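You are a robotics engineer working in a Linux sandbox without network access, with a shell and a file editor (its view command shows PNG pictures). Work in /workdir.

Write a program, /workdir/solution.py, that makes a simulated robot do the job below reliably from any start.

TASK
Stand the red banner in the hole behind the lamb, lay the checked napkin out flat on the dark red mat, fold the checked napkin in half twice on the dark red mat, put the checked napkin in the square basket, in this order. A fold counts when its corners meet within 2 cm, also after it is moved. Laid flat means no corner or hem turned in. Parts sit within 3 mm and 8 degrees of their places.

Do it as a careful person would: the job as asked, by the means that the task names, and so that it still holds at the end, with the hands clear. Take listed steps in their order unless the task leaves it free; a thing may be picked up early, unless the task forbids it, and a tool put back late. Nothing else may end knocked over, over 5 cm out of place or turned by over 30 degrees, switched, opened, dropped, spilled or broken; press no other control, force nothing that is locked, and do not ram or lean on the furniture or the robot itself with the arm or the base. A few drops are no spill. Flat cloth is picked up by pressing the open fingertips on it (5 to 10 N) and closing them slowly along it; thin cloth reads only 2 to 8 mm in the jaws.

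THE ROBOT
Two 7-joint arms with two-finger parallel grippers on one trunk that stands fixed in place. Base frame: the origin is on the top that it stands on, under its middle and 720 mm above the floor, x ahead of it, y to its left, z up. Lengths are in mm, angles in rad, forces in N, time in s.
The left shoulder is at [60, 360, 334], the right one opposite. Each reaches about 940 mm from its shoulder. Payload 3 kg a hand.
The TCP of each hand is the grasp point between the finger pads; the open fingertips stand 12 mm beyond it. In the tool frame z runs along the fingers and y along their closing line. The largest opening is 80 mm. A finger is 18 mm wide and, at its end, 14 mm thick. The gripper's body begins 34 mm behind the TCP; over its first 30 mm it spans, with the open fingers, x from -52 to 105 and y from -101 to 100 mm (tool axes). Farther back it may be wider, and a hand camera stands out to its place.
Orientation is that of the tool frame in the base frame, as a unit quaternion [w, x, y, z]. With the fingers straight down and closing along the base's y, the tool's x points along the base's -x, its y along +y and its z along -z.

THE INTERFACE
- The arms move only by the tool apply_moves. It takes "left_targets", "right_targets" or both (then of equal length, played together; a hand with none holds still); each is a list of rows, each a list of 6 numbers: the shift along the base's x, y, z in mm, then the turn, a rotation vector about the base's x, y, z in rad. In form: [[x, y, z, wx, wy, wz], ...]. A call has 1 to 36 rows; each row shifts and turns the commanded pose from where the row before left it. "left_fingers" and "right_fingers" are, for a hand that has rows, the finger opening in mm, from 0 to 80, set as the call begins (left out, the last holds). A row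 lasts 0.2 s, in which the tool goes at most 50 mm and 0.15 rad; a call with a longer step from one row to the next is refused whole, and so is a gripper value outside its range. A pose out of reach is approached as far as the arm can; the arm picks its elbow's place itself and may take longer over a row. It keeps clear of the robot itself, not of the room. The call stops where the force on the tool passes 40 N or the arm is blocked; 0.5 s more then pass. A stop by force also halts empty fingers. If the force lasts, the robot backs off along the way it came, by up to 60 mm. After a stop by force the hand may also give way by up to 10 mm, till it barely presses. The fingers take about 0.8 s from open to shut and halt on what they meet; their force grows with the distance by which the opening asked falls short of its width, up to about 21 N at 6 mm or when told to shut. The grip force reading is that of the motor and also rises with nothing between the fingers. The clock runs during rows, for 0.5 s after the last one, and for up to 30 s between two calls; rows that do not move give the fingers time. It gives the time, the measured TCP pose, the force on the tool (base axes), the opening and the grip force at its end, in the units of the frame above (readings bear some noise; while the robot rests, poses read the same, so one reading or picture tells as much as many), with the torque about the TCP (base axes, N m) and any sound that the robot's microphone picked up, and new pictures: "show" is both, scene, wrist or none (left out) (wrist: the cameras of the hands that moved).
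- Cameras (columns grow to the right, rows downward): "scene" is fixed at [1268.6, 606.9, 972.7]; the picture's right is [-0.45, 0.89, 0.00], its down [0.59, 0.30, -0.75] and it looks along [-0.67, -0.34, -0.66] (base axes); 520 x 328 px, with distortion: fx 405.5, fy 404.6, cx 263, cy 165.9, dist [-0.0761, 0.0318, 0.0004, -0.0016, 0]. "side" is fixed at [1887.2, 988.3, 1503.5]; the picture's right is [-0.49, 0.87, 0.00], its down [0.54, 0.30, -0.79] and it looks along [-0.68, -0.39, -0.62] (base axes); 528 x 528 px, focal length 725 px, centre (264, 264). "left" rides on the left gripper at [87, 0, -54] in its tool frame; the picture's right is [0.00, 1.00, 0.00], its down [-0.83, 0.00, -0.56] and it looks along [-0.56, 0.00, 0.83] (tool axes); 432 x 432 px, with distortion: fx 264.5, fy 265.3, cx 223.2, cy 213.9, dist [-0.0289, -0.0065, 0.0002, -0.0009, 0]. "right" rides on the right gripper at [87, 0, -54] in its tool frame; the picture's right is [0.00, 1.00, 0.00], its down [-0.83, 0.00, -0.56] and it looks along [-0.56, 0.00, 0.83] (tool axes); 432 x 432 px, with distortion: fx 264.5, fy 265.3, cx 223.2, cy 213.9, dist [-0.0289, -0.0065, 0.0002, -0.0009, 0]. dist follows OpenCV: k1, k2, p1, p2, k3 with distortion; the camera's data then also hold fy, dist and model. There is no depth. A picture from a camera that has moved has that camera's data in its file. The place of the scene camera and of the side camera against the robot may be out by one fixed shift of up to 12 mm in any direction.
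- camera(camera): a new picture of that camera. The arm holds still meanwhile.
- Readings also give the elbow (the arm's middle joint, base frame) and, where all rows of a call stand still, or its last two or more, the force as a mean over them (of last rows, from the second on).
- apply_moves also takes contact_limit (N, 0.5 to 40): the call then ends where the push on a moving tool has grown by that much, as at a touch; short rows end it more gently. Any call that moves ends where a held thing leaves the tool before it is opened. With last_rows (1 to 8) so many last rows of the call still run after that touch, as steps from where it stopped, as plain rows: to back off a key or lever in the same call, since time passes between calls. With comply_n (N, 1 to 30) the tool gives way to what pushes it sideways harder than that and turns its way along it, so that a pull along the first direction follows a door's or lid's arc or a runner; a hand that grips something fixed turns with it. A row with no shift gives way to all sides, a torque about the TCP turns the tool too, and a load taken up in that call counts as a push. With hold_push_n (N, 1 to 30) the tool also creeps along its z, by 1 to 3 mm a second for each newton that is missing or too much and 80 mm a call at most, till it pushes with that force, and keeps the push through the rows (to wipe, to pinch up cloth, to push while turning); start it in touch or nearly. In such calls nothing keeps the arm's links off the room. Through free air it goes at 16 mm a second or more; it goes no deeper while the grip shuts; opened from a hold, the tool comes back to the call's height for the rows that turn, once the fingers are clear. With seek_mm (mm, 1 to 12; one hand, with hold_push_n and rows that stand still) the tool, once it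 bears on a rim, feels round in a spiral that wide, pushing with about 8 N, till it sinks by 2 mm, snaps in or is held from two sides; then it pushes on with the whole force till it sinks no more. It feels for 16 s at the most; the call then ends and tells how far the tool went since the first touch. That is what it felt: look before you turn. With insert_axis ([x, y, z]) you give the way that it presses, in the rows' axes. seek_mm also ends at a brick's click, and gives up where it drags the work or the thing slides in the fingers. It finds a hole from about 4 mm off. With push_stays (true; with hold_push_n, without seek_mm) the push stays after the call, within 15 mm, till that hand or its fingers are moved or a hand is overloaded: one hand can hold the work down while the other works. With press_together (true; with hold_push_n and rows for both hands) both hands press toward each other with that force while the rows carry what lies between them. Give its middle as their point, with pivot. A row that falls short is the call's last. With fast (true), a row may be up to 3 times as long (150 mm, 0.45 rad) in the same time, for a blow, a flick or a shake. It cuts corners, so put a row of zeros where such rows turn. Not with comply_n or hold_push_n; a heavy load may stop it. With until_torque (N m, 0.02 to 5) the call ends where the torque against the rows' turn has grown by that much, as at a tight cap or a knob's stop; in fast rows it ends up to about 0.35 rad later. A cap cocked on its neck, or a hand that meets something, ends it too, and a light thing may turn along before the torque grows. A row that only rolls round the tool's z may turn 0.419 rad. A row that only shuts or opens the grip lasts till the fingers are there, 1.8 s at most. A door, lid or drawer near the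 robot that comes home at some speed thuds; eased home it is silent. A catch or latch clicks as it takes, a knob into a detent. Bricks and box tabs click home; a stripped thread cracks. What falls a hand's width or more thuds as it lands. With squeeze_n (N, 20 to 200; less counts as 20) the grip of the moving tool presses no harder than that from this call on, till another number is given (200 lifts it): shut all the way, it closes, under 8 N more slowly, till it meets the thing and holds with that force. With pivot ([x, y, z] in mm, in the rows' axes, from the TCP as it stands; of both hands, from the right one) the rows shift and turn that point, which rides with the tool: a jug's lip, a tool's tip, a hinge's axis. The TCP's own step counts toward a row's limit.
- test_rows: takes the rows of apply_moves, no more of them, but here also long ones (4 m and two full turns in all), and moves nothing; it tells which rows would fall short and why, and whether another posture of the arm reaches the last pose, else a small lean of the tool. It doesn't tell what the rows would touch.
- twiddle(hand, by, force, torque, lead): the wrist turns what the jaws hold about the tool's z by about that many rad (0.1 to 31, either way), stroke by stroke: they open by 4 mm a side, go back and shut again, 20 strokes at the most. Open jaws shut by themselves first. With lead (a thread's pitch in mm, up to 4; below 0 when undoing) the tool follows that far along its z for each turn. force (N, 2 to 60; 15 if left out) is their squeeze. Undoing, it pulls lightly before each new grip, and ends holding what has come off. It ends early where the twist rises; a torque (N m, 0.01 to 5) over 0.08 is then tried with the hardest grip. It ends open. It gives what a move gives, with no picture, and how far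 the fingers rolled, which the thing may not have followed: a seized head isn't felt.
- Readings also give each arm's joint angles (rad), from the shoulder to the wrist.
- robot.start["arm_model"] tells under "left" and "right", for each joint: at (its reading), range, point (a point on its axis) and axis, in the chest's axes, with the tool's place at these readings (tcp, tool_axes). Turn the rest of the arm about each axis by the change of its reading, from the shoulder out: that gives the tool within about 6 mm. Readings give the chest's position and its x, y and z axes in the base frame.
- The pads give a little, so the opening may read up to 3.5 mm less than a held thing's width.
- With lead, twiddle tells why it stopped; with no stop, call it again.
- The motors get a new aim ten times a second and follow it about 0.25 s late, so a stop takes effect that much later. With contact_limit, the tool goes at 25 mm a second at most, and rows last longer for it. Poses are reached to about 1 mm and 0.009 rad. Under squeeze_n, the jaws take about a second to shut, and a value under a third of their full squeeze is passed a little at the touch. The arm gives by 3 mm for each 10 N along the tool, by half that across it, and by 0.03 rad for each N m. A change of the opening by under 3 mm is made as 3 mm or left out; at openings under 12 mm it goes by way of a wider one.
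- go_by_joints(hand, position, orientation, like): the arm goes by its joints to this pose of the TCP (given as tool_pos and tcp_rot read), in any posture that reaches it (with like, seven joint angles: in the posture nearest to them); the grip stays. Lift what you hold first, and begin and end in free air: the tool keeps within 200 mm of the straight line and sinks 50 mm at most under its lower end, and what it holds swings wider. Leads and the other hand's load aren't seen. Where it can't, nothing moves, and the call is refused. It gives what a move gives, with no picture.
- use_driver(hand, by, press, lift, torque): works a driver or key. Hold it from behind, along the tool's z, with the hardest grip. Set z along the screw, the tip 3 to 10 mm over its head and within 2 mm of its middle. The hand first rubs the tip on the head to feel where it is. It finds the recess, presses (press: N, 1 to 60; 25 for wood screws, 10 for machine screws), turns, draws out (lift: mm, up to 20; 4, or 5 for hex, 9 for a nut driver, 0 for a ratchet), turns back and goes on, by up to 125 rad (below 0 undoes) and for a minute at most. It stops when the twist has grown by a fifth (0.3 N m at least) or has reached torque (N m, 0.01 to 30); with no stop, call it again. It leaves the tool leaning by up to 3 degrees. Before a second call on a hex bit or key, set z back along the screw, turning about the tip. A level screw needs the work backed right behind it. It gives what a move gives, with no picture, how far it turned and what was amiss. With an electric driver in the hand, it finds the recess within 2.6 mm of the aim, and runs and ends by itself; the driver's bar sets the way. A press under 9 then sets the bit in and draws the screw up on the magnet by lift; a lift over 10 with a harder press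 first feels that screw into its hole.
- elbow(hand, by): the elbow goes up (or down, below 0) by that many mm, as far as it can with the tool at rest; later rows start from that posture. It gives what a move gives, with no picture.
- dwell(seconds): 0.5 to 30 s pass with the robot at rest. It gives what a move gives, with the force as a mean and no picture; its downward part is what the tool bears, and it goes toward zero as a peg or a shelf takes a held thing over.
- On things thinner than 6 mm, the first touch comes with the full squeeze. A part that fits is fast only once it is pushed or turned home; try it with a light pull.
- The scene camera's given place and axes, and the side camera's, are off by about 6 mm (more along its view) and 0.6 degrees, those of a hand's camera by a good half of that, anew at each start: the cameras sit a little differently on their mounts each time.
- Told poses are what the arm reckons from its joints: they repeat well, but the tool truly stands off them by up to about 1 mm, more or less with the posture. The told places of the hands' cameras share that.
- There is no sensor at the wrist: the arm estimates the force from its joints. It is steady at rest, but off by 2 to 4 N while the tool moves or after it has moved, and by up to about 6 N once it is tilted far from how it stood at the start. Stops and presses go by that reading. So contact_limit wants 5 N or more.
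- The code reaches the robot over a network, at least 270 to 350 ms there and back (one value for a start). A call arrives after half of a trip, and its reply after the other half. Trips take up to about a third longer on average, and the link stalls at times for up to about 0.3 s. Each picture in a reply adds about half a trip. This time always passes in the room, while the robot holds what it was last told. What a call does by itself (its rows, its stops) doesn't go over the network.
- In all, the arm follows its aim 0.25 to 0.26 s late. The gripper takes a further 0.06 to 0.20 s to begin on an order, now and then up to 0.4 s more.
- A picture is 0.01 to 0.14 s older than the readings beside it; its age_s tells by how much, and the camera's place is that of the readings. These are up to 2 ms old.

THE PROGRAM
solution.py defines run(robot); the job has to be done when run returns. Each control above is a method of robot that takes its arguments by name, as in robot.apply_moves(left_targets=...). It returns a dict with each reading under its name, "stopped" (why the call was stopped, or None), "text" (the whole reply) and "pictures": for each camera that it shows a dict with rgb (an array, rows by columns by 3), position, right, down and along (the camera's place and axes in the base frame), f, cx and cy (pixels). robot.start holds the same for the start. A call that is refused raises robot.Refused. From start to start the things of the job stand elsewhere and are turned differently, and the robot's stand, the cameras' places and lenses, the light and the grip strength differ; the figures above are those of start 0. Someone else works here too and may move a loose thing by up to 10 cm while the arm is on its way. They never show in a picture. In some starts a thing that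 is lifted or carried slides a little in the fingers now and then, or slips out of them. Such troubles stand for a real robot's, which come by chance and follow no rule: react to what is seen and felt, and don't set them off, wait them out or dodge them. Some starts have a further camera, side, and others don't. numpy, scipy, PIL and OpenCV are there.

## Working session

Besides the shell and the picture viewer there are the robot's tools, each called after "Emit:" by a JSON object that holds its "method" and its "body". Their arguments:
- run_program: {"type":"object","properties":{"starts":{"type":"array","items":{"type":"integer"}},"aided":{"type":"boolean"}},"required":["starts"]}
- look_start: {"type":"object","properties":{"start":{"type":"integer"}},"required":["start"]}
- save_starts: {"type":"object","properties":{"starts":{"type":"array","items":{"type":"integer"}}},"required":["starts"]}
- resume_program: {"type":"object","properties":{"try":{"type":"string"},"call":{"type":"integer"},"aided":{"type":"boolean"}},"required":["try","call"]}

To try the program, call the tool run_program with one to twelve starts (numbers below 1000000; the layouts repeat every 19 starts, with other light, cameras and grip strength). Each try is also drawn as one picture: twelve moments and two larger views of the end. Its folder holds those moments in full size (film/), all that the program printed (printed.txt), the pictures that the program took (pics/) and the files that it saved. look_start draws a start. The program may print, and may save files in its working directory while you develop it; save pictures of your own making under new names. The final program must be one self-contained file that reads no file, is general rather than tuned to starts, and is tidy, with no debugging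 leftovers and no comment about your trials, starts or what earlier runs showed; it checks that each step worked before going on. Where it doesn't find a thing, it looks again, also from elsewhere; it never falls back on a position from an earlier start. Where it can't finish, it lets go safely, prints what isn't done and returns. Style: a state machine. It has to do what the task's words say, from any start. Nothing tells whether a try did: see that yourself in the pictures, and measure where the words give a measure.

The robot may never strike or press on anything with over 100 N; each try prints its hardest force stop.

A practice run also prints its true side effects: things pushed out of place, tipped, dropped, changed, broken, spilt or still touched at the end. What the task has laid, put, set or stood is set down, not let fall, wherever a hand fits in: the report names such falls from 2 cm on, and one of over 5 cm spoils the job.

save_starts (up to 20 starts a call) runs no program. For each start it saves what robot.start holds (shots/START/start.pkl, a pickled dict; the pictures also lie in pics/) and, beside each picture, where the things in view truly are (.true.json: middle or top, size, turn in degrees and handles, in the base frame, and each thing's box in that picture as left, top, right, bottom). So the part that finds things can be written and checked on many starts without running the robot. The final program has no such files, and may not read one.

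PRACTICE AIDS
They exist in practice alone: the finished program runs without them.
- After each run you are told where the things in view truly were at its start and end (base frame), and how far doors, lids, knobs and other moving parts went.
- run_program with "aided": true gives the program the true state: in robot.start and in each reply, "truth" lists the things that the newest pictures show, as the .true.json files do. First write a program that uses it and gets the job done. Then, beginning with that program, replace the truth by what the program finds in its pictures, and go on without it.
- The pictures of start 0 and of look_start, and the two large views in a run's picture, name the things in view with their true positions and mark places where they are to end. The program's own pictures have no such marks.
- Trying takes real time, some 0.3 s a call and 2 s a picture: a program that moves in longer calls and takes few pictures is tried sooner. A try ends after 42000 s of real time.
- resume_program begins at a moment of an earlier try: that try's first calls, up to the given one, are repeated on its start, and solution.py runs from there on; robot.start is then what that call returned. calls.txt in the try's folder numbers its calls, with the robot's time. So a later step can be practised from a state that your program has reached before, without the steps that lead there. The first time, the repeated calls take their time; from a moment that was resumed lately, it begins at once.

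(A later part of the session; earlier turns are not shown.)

```bash
cd /workdir; cat src/d_job.py
```

```text
# ---------------------------------------------------------------- the job

class Job:
    """The state machine. Each state is a method that returns the next state, or None at the end."""

    STEPS = ('stand the banner in the hole behind the lamb', 'lay the napkin out flat on the mat',
             'fold the napkin in half', 'fold the napkin in half again', 'put the napkin in the basket')
    VISITS = {'survey': 2, 'find_banner': 6, 'take_banner': 5, 'plant_banner': 5, 'inspect_napkin': 14, 'inspect_basket': 12}

    def __init__(self, robot):
        self.arms = Arms(robot)
        self.white = None
        self.mount_error = np.zeros((2, 3))   # the camera's shift and tilt on the hand
        self.mat = self.basket = self.home = self.block = self.hole = self.ball = self.flag = self.napkin = None
        self.trailing = 0.0
        self.steps_done = 0
        self.visits = Counter()
        self.history = ['start']

    def run(self, state=None):
        state, setbacks = state or self.survey, 0
        while state:
            name = state.__name__
            self.visits[name] += 1
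            self.history.append(name)
            if self.visits[name] > self.VISITS.get(name, 5) or setbacks > 3:
                print(f'Giving up: {name} does not succeed.')
                break
            try:
                state, setbacks = state(), 0
            except Setback as setback:
                print(f'{name}: {setback}')
                self.let_go()
                setbacks += 1
                state = self.survey if name == 'survey' else self.inspect_basket if self.steps_done > 3 else self.inspect_napkin if self.steps_done else self.find_banner
        for step in self.STEPS[self.steps_done:]:
            print(f'Not done: {step}.')

    def let_go(self):
        """Set down what the hands hold and take them clear."""
        arms = self.arms
        shut = [h for h in BOTH if arms.opening(h) < 15]
        with suppress(Setback):
            if self.steps_done and shut and all(self.mat.holds(arms.position(h)[:2]) for h in shut):
                arms.follow({h: [(at(arms.position(h), min(arms.position(h)[2], 45)), None)] for h in shut}, step=20)
        for opening, height in ((44, 90), (80, TRAVEL_Z)):
            with suppress(Setback):
                arms.set_fingers(BOTH, opening)
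            with suppress(Setback):
                arms.rise(BOTH, height)
        for hand in BOTH:
            arms.untwist(hand)

    # ---- looking

    def view(self):
        return View(self.arms.reply, self.white, self.mount_error)

    def look_from(self, camera, yaw, pitch):
        rotation = tool(yaw, pitch)
        self.arms.travel(LEFT, camera - rotation @ CAMERA_IN_TOOL, rotation, fingers=80, picture=True)
        return self.view()

    def look_down(self, place, height, yaw=0.0, pitch=CAMERA_TILT):
        return self.look_from(at(place, height), yaw, pitch)

    def look_aslant(self, point, distance, yaw):
        tilt = np.radians(CAMERA_TILT)
        return self.look_from(point + distance * at(-np.sin(tilt) * heading(yaw), np.cos(tilt)), yaw, 0)

    def search(self, what, find, first=None):
        """Look over the table from one place after another until find succeeds."""
        middle = -150.0 if self.mat is None else self.mat.centre[1]
        places = [(440, middle + 480), (540, middle + 380), (420, middle + 250), (420, middle + 60), (400, middle + 600)]
        for place in ([] if first is None else [within_reach(LEFT, first, 0, 520)]) + places:
            found = find(self.look_down(place, 520))
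            if found is not None:
                return found
        raise Setback(f'{what} is not to be seen')

    def rest_right_arm(self):
        if norm(self.arms.aim[RIGHT][0] - REST[RIGHT]) > 20:
            self.arms.travel(RIGHT, REST[RIGHT], tool())
        for hand in BOTH:
            self.arms.untwist(hand)

    def survey(self):
        """Learn the light, the mat's place and how the camera sits on the hand."""
        self.rest_right_arm()
        self.white = np.ones(3)
        self.white = self.search('the table', table_colour)
        mat = find_mat(self.view()) or self.search('the mat', find_mat)
        place = np.array([mat.centre[0], mat.corners()[:, 1].max() - MAT_SIZE[1] / 2])
        for aside in (80, 20, -40):
            error = find_mount_error(self.look_down(place + (-20, aside), 220))
            if error is not None:
                self.mount_error[0] += error
                break
        else:
            raise Setback('the finger pads do not show against the mat')
        for height in (520, 570):
            self.mat = find_mat(self.look_down(place + (0, 40), height))
            if self.mat and np.abs(self.mat.size - MAT_SIZE).max() < 40:
                return self.find_banner
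            place = self.mat.centre if self.mat else place
        raise Setback('the mat does not show whole')

    # ---- the banner

    def outward(self, place):
        return bearing(place[:2] - SHOULDER[LEFT])

    def locate_hole(self, lamb):
        for turn, out in ((0, 50), (-40, 90), (30, 20)):
            yaw = self.outward(lamb)
            hole = find_hole(self.look_down(lamb[:2] + out * heading(yaw), 290, yaw + turn))
            if hole is not None:
                return hole
        raise Setback('the hole behind the lamb is not to be seen')

    def locate_upright_banner(self, place):
        """The ball and the flag's bearing of a banner that stands at about this place, or None."""
        views = []
        for turn in (20, -50, -90, 55):
            views.append(self.look_near(at(place, CROSS_HEIGHT), self.outward(place) + turn))
            ball = find_ball(views, place)
            flag = None if ball is None else find_flag(views, ball)
            if flag is not None:
                return ball, flag
        return None

    def look_near(self, point, yaw):
        return self.look_from(point + at(-90 * heading(yaw), 180), yaw, 15)

    def find_banner(self):
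        lamb = self.search('the lamb', find_lamb)
        self.block = find_block(self.view())
        if self.block is None:
            self.block = self.search("the banner's block", find_block)
        self.hole = self.locate_hole(lamb)
        found = self.locate_upright_banner(self.block)
        if found is None:
            raise Setback('the banner does not stand in its block')
        self.ball, self.flag = found
        return self.take_banner

    def take_banner(self):
        """Grip the pole just under its ball, the flag between the fingers, and draw it out."""
        arms = self.arms
        yaw = nearest_turn(self.flag, self.outward(self.ball) - 45, 180)
        axis = unit(at(np.tan(np.radians(BLOCK_LEAN)) * heading(self.flag), 1))
        rotation = turn_onto(UP, axis) @ tool(yaw, POLE_PITCH)
        arms.travel(LEFT, self.ball + 40 * axis, rotation, fingers=44, picture=True)
        view = self.view()
        spots = yellow_spots(view, self.ball, self.ball[2], 6)
        if not spots:
            raise Setback('the banner is no longer where it was')
        ball = view.on_level(spots[0], self.ball[2])
        arms.follow({LEFT: [(ball - GRIP_BELOW_BALL * axis, None), (None, None)]}, step=15, picture=True)
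        view = self.view()
        seen = find_held_ball(view)
        if seen is None or norm(seen - view.pixel(ball)) > 25:
            raise Setback('the banner is not between the fingers')
        arms.set_fingers([LEFT], 0)
        if not 5 < arms.opening(LEFT) < 12:
            raise Setback('the fingers did not close on the pole')
        arms.shift({LEFT: 60 * axis}, step=10)
        return self.plant_banner

    def plant_banner(self):
        """Bring the pole's foot over the hole by sight and lower it until it bears."""
        arms = self.arms
        rotation = tool(self.outward(self.hole), POLE_PITCH)
        hover = at(self.hole, HOLE_TOP + POLE_LENGTH - GRIP_BELOW_BALL + 42)
        arms.follow({LEFT: [(hover + 6 * UP, rotation), (hover, None), (None, None)]}, step=30, picture=True)
        for _ in range(6):
            view = self.view()
            pole, hole = find_held_pole(view), find_hole(view)
            if pole is None or hole is None:
                raise Setback('the pole or the hole does not show')
            self.hole = hole
            foot, axis = pole
            if angle_between(axis, UP) > 3 or norm((hole - foot)[:2]) > 8:
                turn = turn_onto(axis, UP)
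                arms.follow({LEFT: [(hole + 42 * UP + turn @ (view.tool_position - foot), turn @ view.tool_rotation),
                                    (None, None)]}, step=15, picture=True)
                continue
            arms.shift({LEFT: hole + 5 * UP - foot}, step=10)
            sunk = self.lower_until_touch(HOLE_DEPTH + 9) - 5
            if sunk > HOLE_DEPTH - 6:
                arms.shift({LEFT: 2 * UP})
                arms.set_fingers([LEFT], 44)
                arms.shift({LEFT: 60 * UP}, step=15)
                return self.check_banner
            arms.follow({LEFT: [(view.tool_position, None), (None, None)]}, step=10, picture=True)
        raise Setback('the pole does not go into the hole')

    def lower_until_touch(self, depth):
        """Lower the left hand slowly until it meets something; returns how far it went."""
        top = self.arms.position(LEFT)[2]
        try:
            self.arms.send({LEFT: [[0, 0, -depth / 30, 0, 0, 0]] * 30}, contact_limit=7)
        except Setback:
            pass
        position, rotation = self.arms.aim[LEFT]
        self.arms.aim[LEFT] = (at(position, self.arms.position(LEFT)[2]), rotation)
        return top - self.arms.position(LEFT)[2]

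    def check_banner(self):
        found = self.locate_upright_banner(self.hole)
        if found is None or angle_between(found[0] - self.hole + HOLE_DEPTH * UP, UP) > 8:
            raise Setback('the banner does not stand in the hole')
        self.ball = found[0]
        self.steps_done = 1
        return self.inspect_napkin

    # ---- the napkin

    def locate_napkin(self):
        def from_afar(view):
            return find_napkin(view, [self.mat], MAT_TOP, 440, 2)

        napkin = self.napkin
        for attempt in range(4):
            if napkin is None:
                napkin = self.search('the napkin', from_afar)
            place, size = (napkin.box.centre, norm(napkin.box.size)) if isinstance(napkin, Napkin) else napkin
            height = np.clip(0.9 * size + 60 * attempt, 290, 480)
            view = self.look_down(within_reach(LEFT, place - (25 * attempt, 0), 0, 660), height, 0, 18)
            napkin = find_napkin(view, [self.mat, self.basket], MAT_TOP + CLOTH)
            if napkin and napkin.whole and norm(napkin.box.centre - place) < 90:
                return napkin
        raise Setback('the napkin does not show whole')

    def level_camera(self):
        """Look at the napkin again with the hand turned half round; it truly lies midway between the two sights."""
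        first = self.napkin
        second = find_napkin(self.look_from(first.view.origin, -180, 18), [self.mat], MAT_TOP + CLOTH)
        if second and second.whole and norm(second.box.centre - first.box.centre) < 20:
            seen, reverse = (at(centroid(napkin.outline), MAT_TOP) for napkin in (first, second))
            self.mount_error[1] = find_mount_tilt(first.view, seen, (seen + reverse) / 2)

    def work_place(self):
        """Where on the mat both arms reach well."""
        x, y = self.mat.centre
        return np.array([np.clip(465, x - 75, x + 75), np.clip(-30, y - 110, y + 110)])

    def inspect_napkin(self):
        self.rest_right_arm()
        napkin = self.napkin = self.locate_napkin()
        if self.mat.holds(napkin.outline) and not self.mount_error[1].any():
            self.level_camera()
            napkin = self.napkin = self.locate_napkin()
        self.steps_done, reached = 1, self.steps_done
        if not self.mat.holds(napkin.outline, 60):
            return self.shake_out_napkin if self.visits['fetch_napkin'] > 1 or self.basket else self.fetch_napkin
        last = self.history[-2]
        if last == 'spread_napkin' and napkin.share > 0.78 and napkin.side(self.trailing + 180).in_reach():
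            return self.smooth_napkin
        if last == 'smooth_napkin' and napkin.share > 0.92 and napkin.bluntest_corner().blunt > 7:
            return self.stroke_corner
        if self.mat.holds(napkin.outline):
            if napkin.is_flat():
                self.steps_done = 2
                return self.fold_once
            if reached >= 2 and napkin.is_folded(1):
                self.steps_done = 3
                return self.fold_again
            if reached >= 3 and napkin.is_folded(2):
                self.steps_done = 4
                return self.nip_corners
        if napkin.best_hem(self.trailing) and self.history[-6:].count('spread_napkin') < 3:
            return self.spread_napkin
        if napkin.diagonal() and self.history[-2:].count('open_napkin') == 0:
            return self.open_napkin
        return self.shake_out_napkin

    def press(self, poses, opening, level=MAT_TOP + CLOTH, depth=2.0):
        """Set the open fingertips on cloth whose top lies at that level; the arm gives by depth."""
        arms, paths, touch = self.arms, {}, {}
        for hand, (place, rotation) in poses.items():
            if norm(arms.aim[hand][0] - at(place, 50)) > 120:
                arms.travel(hand, at(place, TRAVEL_Z), rotation, fingers=opening)
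        arms.follow({h: [(at(place, level + 45), rotation)] * 3 for h, (place, rotation) in poses.items()}, fingers=opening)
        arms.forget_aims(poses)
        for hand, (place, rotation) in poses.items():
            z = touch[hand] = level + 0.3 - min(rotation[2] @ (x, 0, 12) for x in (-9, 9))
            paths[hand] = [(at(place, z + above), rotation) for above in (8, 3, -depth, -depth)]
        try:
            arms.follow(paths, step=[16, 2.5, 0.8, 1])
        except Setback:
            if any(norm(arms.position(h) - at(poses[h][0], touch[h])) > 3 for h in poses):
                raise

    def pinch(self, poses, opening, level=MAT_TOP + CLOTH, depth=2.0):
        """Press the open fingertips on the cloth and shut them along it."""
        arms = self.arms
        self.press(poses, opening, level, depth)
        tremor = [[0.02 * (-1) ** i, 0, 0, 0, 0, 0] for i in range(6)]
        try:
            arms.send({h: tremor for h in poses}, 0)
        except Setback:
            arms.set_fingers(poses, 0)

    def check_holding(self, hands):
        for hand in hands:
            if self.arms.opening(hand) < 1.2:
                raise Setback(f'the {hand} hand holds no cloth')

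    def pinch_ridge(self, grips, opening):
        """Pinch up a ridge between two grips and lift it a little; over a short ridge the wrists lean apart."""
        grips = deal(grips)
        across = grips[RIGHT][0] - grips[LEFT][0]
        pitch = np.interp(norm(across), (120, 215, 280), (-23, -16, 0))
< truncated lines 317-344 >
...{LEFT: [((PAR('fx', 640), y + 200 + PAR('fy', 0), z), None), ((520, y + 20, (z + 50) / 2), tool(-30)),
                            ((370, y - 90, 45), tool(-50)), ((380, y - 83, 22), None)]}, step=25)
        arms.set_fingers([LEFT], 30)
        self.napkin, self.trailing = (np.array([480, y + 50]), 450), 0
        return self.inspect_napkin

    def fingers_fit(self, corner):
        """Whether the open left hand can stand over a corner, clear of the basket's rim and the banner."""
        place = corner.point + 30 * corner.inward
        tips = [place + a * corner.inward + b * left_of(corner.inward) for a in (-12, 12) for b in (-54, 0, 54)]
        on_rim = self.basket and any(self.basket.holds(t, 6) for t in tips) and not self.basket.holds(tips, -10)
        return not on_rim and MIN_REACH + 20 < reach(LEFT, place) < MAX_REACH and norm(place - self.hole[:2]) > 150

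    def shake_out_napkin(self):
        """Let the napkin hang from one corner and lay it out lengthwise, which shows the opposite corner."""
        arms, napkin = self.arms, self.napkin
        corners = list(filter(self.fingers_fit, napkin.corners()))
        corners = corners or list(filter(self.fingers_fit, map(napkin.corner_toward, heading(np.arange(8) * 45).T)))
        if not corners:
            raise Setback('no corner of the napkin can be reached')
        corner = min(corners, key=lambda c: c.inward @ heading(self.trailing) - 2 * can_press(LEFT, c.point))
        self.trailing += 100
        place = corner.point + 34 * corner.inward
        yaw = nearest_turn(bearing(corner.inward), easy_yaw(LEFT, place), 180)
        if can_press(LEFT, place):
            self.pinch({LEFT: (place, tool(yaw))}, 40, self.ground(place) + CLOTH)
        else:
            self.gather(corner.point + 26 * corner.inward, tool(yaw))
        arms.rise([LEFT], 50, step=10)
        self.check_holding([LEFT])
        y = max(-230, self.mat.centre[1] - 170)
        arms.follow({LEFT: [(at(place, 430), None), ((620, max(place[1], y + 280), 430), tool(-60)),
                            ((660, y + 580, 430), None), (None, None)]}, step=25)
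        self.check_holding([LEFT])
        path = (660, 540, 380), (620, 300, 110), (570, 150, 45), (520, 0, 45), (523, 8, 24)
        arms.follow({LEFT: [((x, y + ahead, z), None) for x, ahead, z in path]}, step=25)
        arms.set_fingers([LEFT], 50)
        self.napkin, self.trailing = (np.array([560, y + 170]), 450), 80
        return self.inspect_napkin

    def open_napkin(self):
        """Hang the napkin from two opposite corners and lay it down as a triangle, which shows two hems."""
        ridge = self.pinch_ridge(self.napkin.diagonal(), 44)
        place = self.work_place()
        ridge.turn = -90
        self.lay_doubled(ridge, place - (70, 20), 0, 212)
        self.napkin, self.trailing = (place + (50, -20), 470), 180
        return self.inspect_napkin

    def spread_napkin(self):
        """Hang the napkin from the two corners of one hem and draw it out over the mat."""
        arms, hem = self.arms, self.napkin.best_hem(self.trailing)
        ridge = self.pinch_ridge(hem.corner_grips(), 47)
        ridge.turn, facing = (-90, 0) if nearest_turn(hem.facing - ridge.turn, 0) > 0 else (0, -90)
        place = self.work_place()
        ridge.lead(place, facing, [(-30, 200), (-170, 310), (-170, 310)], step=25)
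        self.check_holding(BOTH)
        ridge.lead(place, facing, [(-170, 270), (-125, 225), (45, 75), (108, 36), (98, 25), (100, 20), (100, 16), (112, 16)],
                   step=[20, 20, 20, 20, 4, 2, 0.8, 4])
        arms.move_jaws({h: at(38 * heading(facing), 0) for h in BOTH}, 66)
        arms.rise(BOTH, TRAVEL_Z, step=25)
        self.napkin, self.trailing = (place, 425), facing + 180
        return self.inspect_napkin

    def smooth_napkin(self):
        """Set a fingertip on each corner of the hem that was laid last, and draw the cloth taut."""
        facing = self.trailing + 180
        hem = self.napkin.side(facing)
        slack = [max(NAPKIN_SIDE - self.napkin.side(facing + turn).length, 0) for turn in (-90, 90)]
        strokes = [(length + PAR('so',10)) * heading(self.napkin.box.facing(facing)) + apart * hem.along
                   for length, apart in zip(slack, (-PAR('sa',6), PAR('sa',6)))]
        grips = deal([(*grip, stroke) for grip, stroke in zip(hem.corner_grips(PAR('sd',-12)), strokes)])
        across = bearing(grips[RIGHT][0] - grips[LEFT][0])
        self.press({hand: (grips[hand][0], tool(across + turn)) for hand, turn in zip(BOTH, (0, 180))}, 30)
        self.arms.shift({hand: at(grips[hand][2], 0) for hand in BOTH}, step=2)
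        self.arms.rise(BOTH, TRAVEL_Z, step=25)
        return self.inspect_napkin

    def stroke_corner(self):
        """Brush a corner that stands up or is turned in outward with the shut fingers."""
        corner = self.napkin.bluntest_corner()
        stroke = [at(corner.ideal + inset * corner.inward, z) for inset, z in ((55, 26), (50, 21), (10, 21), (10, 60))]
        self.arms.travel(RIGHT, at(stroke[0], 50), tool(90, -15), fingers=0)
        self.arms.follow({RIGHT: [(point, None) for point in stroke]}, step=4)
        return self.inspect_napkin

    def lay_doubled(self, ridge, start, facing, drop=150.0):
        """Lift a ridge till both halves hang free, and lay them down together from start on."""
        self.arms.rise(BOTH, drop + 20, step=18)
        ridge.swing(start, drop + 20, nearest_turn(facing + 90, -45, 180), step=20)
        self.check_holding(BOTH)
        descent = drop * np.array([(0.07, 1.03), (0.47, 0.88), (0.8, 0.67), (1.1, 0.39)])
        ridge.lead(start, facing, [*descent, (drop + 45, 30), (drop + 65, 24), (drop + 75, 22)], step=[14] * 6 + [4])
        self.arms.move_jaws({h: at(10 * heading(facing), 0) for h in BOTH}, 28)
        self.arms.rise(BOTH, TRAVEL_Z, step=25)

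    def fold_once(self):
        """Lift the napkin by the middles of two opposite hems and lay it down doubled."""
        ridge = self.pinch_ridge(self.napkin.halving_grips(), PAR('w1', 44))
        place = self.work_place()
        self.lay_doubled(ridge, place + (0, 145), -90)
        self.napkin, self.trailing = (place, 410), 90
        return self.inspect_napkin

    def fold_again(self):
        """Lift the strip by the middles of its long sides and lay it down doubled."""
        hems = self.napkin.side(90)
        grip, _ = hems.middle_grip(PAR('il',4), PAR('ol',1))
        opposite = grip + PAR('len',124) * left_of(hems.along) - PAR('on',-3) * hems.along
        ridge = self.pinch_ridge([(grip, hems.along), (opposite, hems.along)], 46)
        start = self.mat.nearest(RUNWAY_START, -45)
        self.lay_doubled(ridge, start, RUNWAY)
        self.napkin, self.trailing = (start + 160 * heading(RUNWAY), 220), RUNWAY + 135
        return self.inspect_napkin

    def look_at_tips(self, place, course):
        """The tips that show from close by at the corner which points along course."""
        rotation = tool(course + 180, 20)
        self.arms.travel(LEFT, at(place, 150) - rotation @ CAMERA_IN_TOOL, rotation, fingers=80, picture=True)
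        napkin = find_napkin(self.view(), [self.mat, self.basket], self.ground(place) + 2 * CLOTH, 120, 0.5)
        if napkin is None:
            raise Setback("the napkin's corners are not where they were")
        PAR('s%d=' % np.ptp(napkin.tips(course) @ heading(course + 90)) + _short(), 0)
        return napkin.tips(course)

    def nip_corners(self):
        """Push the tips of the four corners onto one another from both sides."""
        course = self.napkin.box.facing(RUNWAY) + 135
        axes = np.array([heading(course), heading(course + 90)])
        ahead, aside = (self.look_at_tips(self.napkin.corner_toward(axes[0]).point, course) @ axes.T).T
        line = min(ahead.max() - 8, ahead.min() - 2)
        left, right = max(aside + ahead - line), min(aside - ahead + line)
        place, widest = (line, (left + right) / 2) @ axes, 70
        if self.basket and self.basket.holds(place):
            place = self.basket.nearest(place, -42)
            room = BASKET_SIDE / 2 - np.abs(self.basket.axes @ (place - self.basket.centre)).max()
            widest = min(46 + 2.8 * (room - 42), widest)
        if np.ptp(aside) > PAR('nip', -1):
            self.pinch({LEFT: (place, tool(course + 180, 5))}, np.clip(left - right + 14, 46, widest), self.ground(place), depth=-0.3)
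            with suppress(Slipped):
                self.arms.set_fingers([LEFT], 30)
            self.arms.go(LEFT, at(place, 52), step=15)
            self.look_at_tips(place, course)
        return self.inspect_basket

    # ---- the basket

    def locate_basket(self):
        self.rest_right_arm()
        self.basket = self.search('the basket', find_basket, self.basket and self.basket.centre - (40, 0))
        self.home = self.home or self.basket
        block = find_block(self.view())
        if block is not None:
            self.block = block
        return self.basket

    def inspect_basket(self):
        basket = self.locate_basket()
        napkin = self.napkin = self.locate_napkin()
        folded, inside = napkin.is_packet(), basket.holds(napkin.outline, 0)
        if folded and not inside:
            goal, facing = self.berth()
            ready = norm(basket.centre - goal) < 15 and abs(basket.facing(facing) - facing) < 7
            return self.draw_into_basket if ready or basket.holds(self.crease_root(), -10) else self.bring_basket
        if folded and self.history[-2] == 'draw_into_basket':
            return self.nip_corners
        if self.basket_is_away():
            return self.return_basket
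        self.steps_done = 5 if folded else 1
        return None if folded else self.inspect_napkin

    def basket_is_away(self):
        return self.basket and norm(self.basket.centre - self.home.centre) > 25

    def carry_basket(self, goal, facing):
        """Carry the basket by its far wall, just over the table and round the banner's block; facing is that wall's."""
        arms, start, home = self.arms, self.basket.centre, self.home

        def pose(centre, facing, level):
            grip = centre + (BASKET_SIDE - BASKET_WALL) / 2 * heading(facing)
            return at(grip, level + BASKET_RIM - 9), tool(facing - 90)

        stages = [(start, self.basket.facing(-22))]
        lane = max(self.block[0] + 170, 600)
        ends = np.clip([start[1], goal[1]], self.block[1] - 120, self.block[1] + 160)
        if np.ptp(ends) > 30:
            stages += [(np.array([lane, y]), home.yaw) for y in ends]
        stages += [(goal + 20 * (goal[1] < ends[1] < ends[0] - 30), facing), (goal, facing)]
        levels = [MAT_TOP * self.mat.holds(centre, 20) for centre in (start, goal)]
        arms.travel(LEFT, *pose(*stages[0], levels[0] + 45), fingers=24)
        arms.go(LEFT, *pose(*stages[0], levels[0]), step=6)
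        arms.set_fingers([LEFT], 0)
        if not 3 < arms.opening(LEFT) < 12:
            raise Setback("the fingers did not close on the basket's wall")
        path = [pose(*stage, 36) for stage in stages] + [pose(goal, facing, levels[1] + 0.5)] * 2
        try:
            arms.follow({LEFT: path}, step=[4] + [18] * (len(stages) - 1) + [3, 3])
        finally:
            facing = bearing(arms.rotation(LEFT)[:, 1])
            centre = arms.position(LEFT)[:2] - BASKET_SIDE / 2 * heading(facing)
            self.basket = Box(centre + BASKET_SIDE / np.sqrt(2) * heading(facing + np.arange(45, 360, 90)).T)
        arms.set_fingers([LEFT], 20)
        arms.rise([LEFT], 80, step=15)

    def crease_root(self):
        """The middle of the line on which the last crease stands."""
        return self.napkin.side(RUNWAY).middle_grip(18, PAR('rl', 8))[0]

    def berth(self):
        """The place for the basket just beyond the napkin's crease, and the bearing that leads into it."""
        facing = self.napkin.box.facing(RUNWAY)
        return self.crease_root() + (BASKET_SIDE / 2 + 62) * heading(facing), facing

    def bring_basket(self):
        """Both hands cannot reach the basket where it stands, so bring it to the napkin."""
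        goal, facing = self.berth()
        self.carry_basket(goal, facing - 90)
        return self.inspect_basket

    def grip_crease(self, ridge, root, facing):
        """The left hand lifts the end of the crease that stands open, so that the right hand can take the flat one."""
        arms, opening, ground = self.arms, 42, self.ground(root)
        ahead, aside = heading(facing), heading(facing + 90)
        places = {LEFT: root + (opening / 2 - PAR('bl', 13)) * ahead + PAR('sl', 66) * aside,
                  RIGHT: root + (opening / 2 - PAR('br', 8)) * ahead - PAR('sr', 60) * aside}
        for hand, yaw in zip(BOTH, (facing - 90, facing + 90)):
            arms.travel(hand, at(places[hand], TRAVEL_Z), tool(yaw, ridge.pitch), fingers=opening)
        arms.follow({hand: [(at(places[hand], ground + 55), None)] * 2 for hand in BOTH})
        for hand, draw, z in ((LEFT, 8, 18), (RIGHT, PAR('dr', 24), PAR('zr', 24))):
            arms.follow({hand: [(at(places[hand], ground + z), None)] * 2}, step=5)
            arms.move_jaws({hand: at(-draw * ahead, 0)}, 0)
            if arms.opening(hand) < 1.2:
                yaw, roll = (facing - 90, -2) if hand == LEFT else (facing + 90, 2)
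                arms.rise([hand], 50)
                self.press({hand: (places[hand], tool(yaw, ridge.pitch, roll))}, opening, ground + 1.5 * CLOTH)
                arms.move_jaws({hand: at(-opening / 2 * ahead, 0)}, 0)
                PAR('pin=', 0)
            PAR('g%.1f=' % arms.opening(hand), 0)
            self.check_holding([hand])
            arms.rise([hand], PAR('lift', 86), step=6)

    def draw_into_basket(self):
        """Held by both ends of its crease the napkin keeps its shape; draw it in over the rim that way."""
        arms, basket, root, facing = self.arms, self.basket, self.crease_root(), self.napkin.box.facing(RUNWAY)
        ridge = Ridge(arms, 124, facing - 90, -23)
        self.grip_crease(ridge, root, facing)
        facing = basket.facing(facing)
        ridge.turn, rim = facing - 90, basket.centre - BASKET_SIDE / 2 * heading(facing)
        end = BASKET_SIDE - BASKET_WALL - PAR('end', 38)
        path = [(ahead, z) for ahead, z in ((-32, 82), (45, 82), (110, 40), (end - 10, 29))
                if ahead > (root - rim) @ heading(facing)]
        ridge.lead(rim, facing, [*path, (end, 27)], step=[10] * len(path) + [4])
        arms.move_jaws({hand: 4 * UP for hand in BOTH}, 24)
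        arms.rise(BOTH, TRAVEL_Z, step=25)
        self.napkin = (basket.centre, BASKET_SIDE)
        return self.inspect_basket

    def return_basket(self):
        try:
            self.carry_basket(self.home.centre, self.home.yaw)
        finally:
            self.napkin = (self.basket.centre, BASKET_SIDE)
        return self.inspect_basket


def run(robot):
    Job(robot).run()
```

```bash
cd /workdir; sed -n 314,348p src/d_job.py; cat src/c_cloth.py
```

```text
        grips = deal(grips)
        across = grips[RIGHT][0] - grips[LEFT][0]
        pitch = np.interp(norm(across), (120, 215, 280), (-23, -16, 0))
        self.pinch({hand: (place, tool(nearest_turn(bearing(closing) + 90, bearing(across) + turn, 180), pitch))
                    for turn, (hand, (place, closing)) in zip((0, 180), grips.items())}, opening, depth=PAR('dp', 2.0))
        self.arms.rise(BOTH, 34, step=8)
        self.check_holding(BOTH)
        return Ridge(self.arms, norm(across), bearing(across), pitch)

    def ground(self, place):
        """The height of what the napkin lies on at a place."""
        if self.basket and self.basket.holds(place):
            return BASKET_FLOOR + MAT_TOP * self.mat.holds(self.basket.centre)
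        return MAT_TOP * self.mat.holds(place, 20)

    def gather(self, place, rotation, opening=80):
        """Shut the left hand's fingers on a corner from both sides, which takes all its layers."""
        self.pinch({LEFT: (place, rotation)}, opening, self.ground(place), depth=PAR('gd',0.7) if can_press(LEFT, place) else -0.3)

    def fetch_napkin(self):
        """Draw the napkin over the mat by one corner, which opens the hems that trail."""
        arms, napkin = self.arms, self.napkin
        corner = napkin.corner_toward(heading(-45))
        place = corner.point + 38 * corner.ahead + 20 * corner.behind
        level = self.ground(place) + CLOTH
        self.pinch({LEFT: (place, tool(nearest_turn(bearing(corner.ahead) - 90, -30, 180)))}, 50, level)
        arms.rise([LEFT], 50, step=10)
        self.check_holding([LEFT])
        y = self.mat.centre[1]
        z = PAR('fz', 50)
        arms.follow({LEFT: [((PAR('fx', 640), y + 200 + PAR('fy', 0), z), None), ((520, y + 20, (z + 50) / 2), tool(-30)),
                            ((370, y - 90, 45), tool(-50)), ((380, y - 83, 22), None)]}, step=25)
        arms.set_fingers([LEFT], 30)
        self.napkin, self.trailing = (np.array([480, y + 50]), 450), 0
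        return self.inspect_napkin


# ---------------------------------------------------------------- the napkin's shape

def left_of(direction):
    return np.array([-direction[1], direction[0]])


def deal(grips):
    """Which hand takes which of two grips, each a place and a closing direction."""
    return dict(zip(BOTH, sorted(grips, key=lambda grip: grip[0] @ heading(-55))))


def within_press(grips):
    return all(can_press(hand, grip[0]) for hand, grip in deal(grips).items())


class Corner:
    """A corner of an outline, with the directions of the hems that leave it."""

    def __init__(self, outline, index):
        self.index = index
        self.ahead, self.behind, meet = self.hems(outline, 6, 32)
        self.angle = (bearing(self.behind) - bearing(self.ahead)) % 360
        self.inward = heading(bearing(self.ahead) + self.angle / 2)
        self.point = meet if norm(meet - outline[index]) < 7 else outline[index]
        self.ideal = self.hems(outline, 22, 70)[2]
        self.blunt = float(((outline - self.ideal) @ self.inward).min())

    def hems(self, outline, near, far):
        """The directions of the two hems between those distances from the corner, and where their lines meet."""
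        arms = [outline[(self.index + sign * np.arange(near, far)) % len(outline)] for sign in (1, -1)]
        ahead, behind = (unit(outer.mean(0) - inner.mean(0)) for inner, outer in (np.split(arm, 2) for arm in arms))
        run = np.linalg.lstsq(np.c_[ahead, -behind], arms[1].mean(0) - arms[0].mean(0), rcond=None)[0][0]
        return ahead, behind, arms[0].mean(0) + run * ahead


class Napkin:
    """The napkin's outline from above: anticlockwise points, a millimetre apart."""

    def __init__(self, view, outline, whole):
        self.view, self.whole = view, whole
        smooth = ndimage.gaussian_filter1d(outline, 2.0, axis=0, mode='wrap')
        self.outline = resample(np.r_[smooth, smooth[:1]], 1.0)
        self.share = area(self.outline) / NAPKIN_SIDE ** 2
        self.box = Box(self.outline)

    def peaks(self, span):
        """The indices at which the outline juts out sharply, taken over that span to either side."""
        ahead, behind = (np.roll(self.outline, shift, 0) - self.outline for shift in (-span, span))
        angle = np.degrees(np.arctan2(*behind.T[::-1]) - np.arctan2(*ahead.T[::-1])) % 360
        sharpest = angle == ndimage.minimum_filter1d(angle, 2 * span + 1, mode='wrap')
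        return np.flatnonzero(sharpest & (angle < 130))

    def corners(self):
        return [Corner(self.outline, index) for index in self.peaks(20)]

    def tips(self, course):
        """The tips of the layers that show at the corner which points along course."""
        front = self.outline[np.argmax(self.outline @ heading(course))]
        return np.array([front] + [p for p in self.outline[self.peaks(5)]
                                   if norm(p - front) < 36 and (front - p) @ heading(course) < 16])

    def corner_toward(self, direction):
        return Corner(self.outline, int(np.argmax(self.outline @ direction)))

    def stretch(self, first, second):
        """The outline from one corner on to another."""
        count = (second.index - first.index) % len(self.outline) + 1
        return np.roll(self.outline, -first.index, 0)[:count]

    def side(self, facing):
        """The side whose outward bearing is nearest to facing."""
        return Side(self, *(self.corner_toward(heading(self.box.facing(facing) + turn)) for turn in (-45, 45)))

    def sides(self):
        return [self.side(self.box.yaw + turn) for turn in (0, 90, 180, 270)]

    def best_hem(self, facing):
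        """The stretch within reach that looks most like a whole hem and faces that way, or None."""
        sides = [Side(self, a, b) for a, b in permutations(self.corners(), 2)]
        hems = [s for s in sides if 200 < s.length < 320 and s.flaw() < 140 * self.share and s.in_reach()]
        return min(hems, default=None, key=lambda s: s.flaw() - 25 * heading(s.facing) @ heading(facing))

    def diagonal(self):
        """Grips for two corners that lie so far apart that they are opposite ones, or None."""
        first, second = (self.corner_toward(sign * self.box.axes[np.argmax(self.box.size)]) for sign in (1, -1))
        grips = [(c.point + 32 * c.inward, left_of(c.inward)) for c in (first, second)]
        return grips if within_press(grips) and norm(first.point - second.point) > 365 else None

    def white_stripe(self, point, along):
        """How far along from a point the middle of the nearest white stripe lies."""
        run, across = np.meshgrid(np.arange(-2 * CHECKS, 2 * CHECKS), np.arange(-6, CHECKS - 6))
        places = point + np.dstack([run, across]) @ [along, left_of(along)]
        light = self.view.sample(np.dstack([places, np.full_like(run, MAT_TOP + CLOTH)]))[0][..., 0].mean(0)
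        wave = (light - light.mean()) * np.hanning(len(light)) @ np.exp(2j * np.pi * run[0] / CHECKS)
        return np.angle(wave) * CHECKS / (2 * np.pi)

    def halving_grips(self):
        """Grips at the middles of two opposite hems, both on the same edge of the same stripe."""
        (first, forth), (second, back) = grips = [self.side(facing).middle_grip(12) for facing in (0, 180)]
        stripes = np.array([self.white_stripe(*grip) for grip in grips])
        shifts = min((nearest_turn(stripes + (edge, -edge), 0, CHECKS) for edge in (-CHECKS / 4, CHECKS / 4)), key=norm)
        PAR('%.0f,%.0f=' % tuple(shifts), 0)
        return [(first + shifts[0] * forth, forth), (second + shifts[1] * back, back)]

    def bluntest_corner(self):
        return max((side.first for side in self.sides()), key=lambda corner: corner.blunt)

    def is_taut(self):
        return self.share > 0.92 and all(s.length > 278 and s.bend < 18 for s in self.sides())

    def is_flat(self):
        return self.is_taut() and self.bluntest_corner().blunt < 11.5

    def is_folded(self, times):
        short, long = np.sort(self.box.size)
        if times == 1:
            return 0.47 < self.share < 0.52 and short < 162 and 295 < long < 319 and max(s.bend for s in self.sides()) < 16
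        return 0.21 < self.share < 0.3 and long < 180

    def is_packet(self):
        return 0.18 < self.share < 0.3 and self.box.size.max() < 190


class Side:
    """The part of a napkin's outline between two of its corners."""

    def __init__(self, napkin, first, second):
        self.first, self.second = first, second
        self.points = napkin.stretch(first, second)
        self.length = norm(second.point - first.point)
        self.along = unit(second.point - first.point)
        self.facing = bearing(self.along) - 90
        self.bend = float(np.abs((self.points - first.point) @ left_of(self.along)).max())

    def flaw(self):
        """How unlike a whole hem with two square corners this side is."""
        skew = sum(max(abs(corner.angle - 90) - 20, 0) for corner in (self.first, self.second))
        return abs(self.length - NAPKIN_SIDE) + abs(len(self.points) - NAPKIN_SIDE) + self.bend + skew

    def in_reach(self):
        return within_press(self.corner_grips())

    def middle_grip(self, inset, onward=0.0):
        """A place set in from the side's middle, and the side's direction there."""
        run = (self.points - self.first.point) @ self.along - onward
        a, b = (self.points[np.argmin(np.abs(run - self.length / 2 - reach))] for reach in (-30, 30))
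        return (a + b) / 2 + inset * left_of(unit(b - a)), unit(b - a)

    def corner_grips(self, depth=33.0, inset=12.0):
        """For each end, a place on the adjoining side and a closing direction across this one."""
        ends = ((self.first.point, self.first.behind, self.first.ahead),
                (self.second.point, self.second.ahead, self.second.behind))
        return [(point + depth * adjoining + inset * own, unit(adjoining + left_of(self.along)))
                for point, adjoining, own in ends]


def find_napkin(view, grounds, z, half=340, cell=1.0):
    """The napkin, or None. On the grounds' warm colours all of it shows, elsewhere its blue checks do."""
    plan = Plan(view, at(view.origin, z), half, cell)
    r, _, b = channels(plan.rgb)
    on_ground = np.any([plan.within(ground.corners(-10)) for ground in grounds if ground], 0)
    checks = plan.closed(is_blue(plan.rgb) & plan.seen, 22)
    cloth = plan.opened(np.where(on_ground, (b > 0.8 * r) & plan.seen, checks), 5)
    for outline in plan.outlines(cloth)[:4]:
        inside = plan.within(outline)
        if area(outline) > 5000 and checks[inside].mean() > 0.6 and np.percentile(r[inside], 85) > 0.5:
            rim = ndimage.binary_dilation(inside, iterations=3)
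            return Napkin(view, outline, whole=bool(plan.seen[rim].all()))
    return None
```

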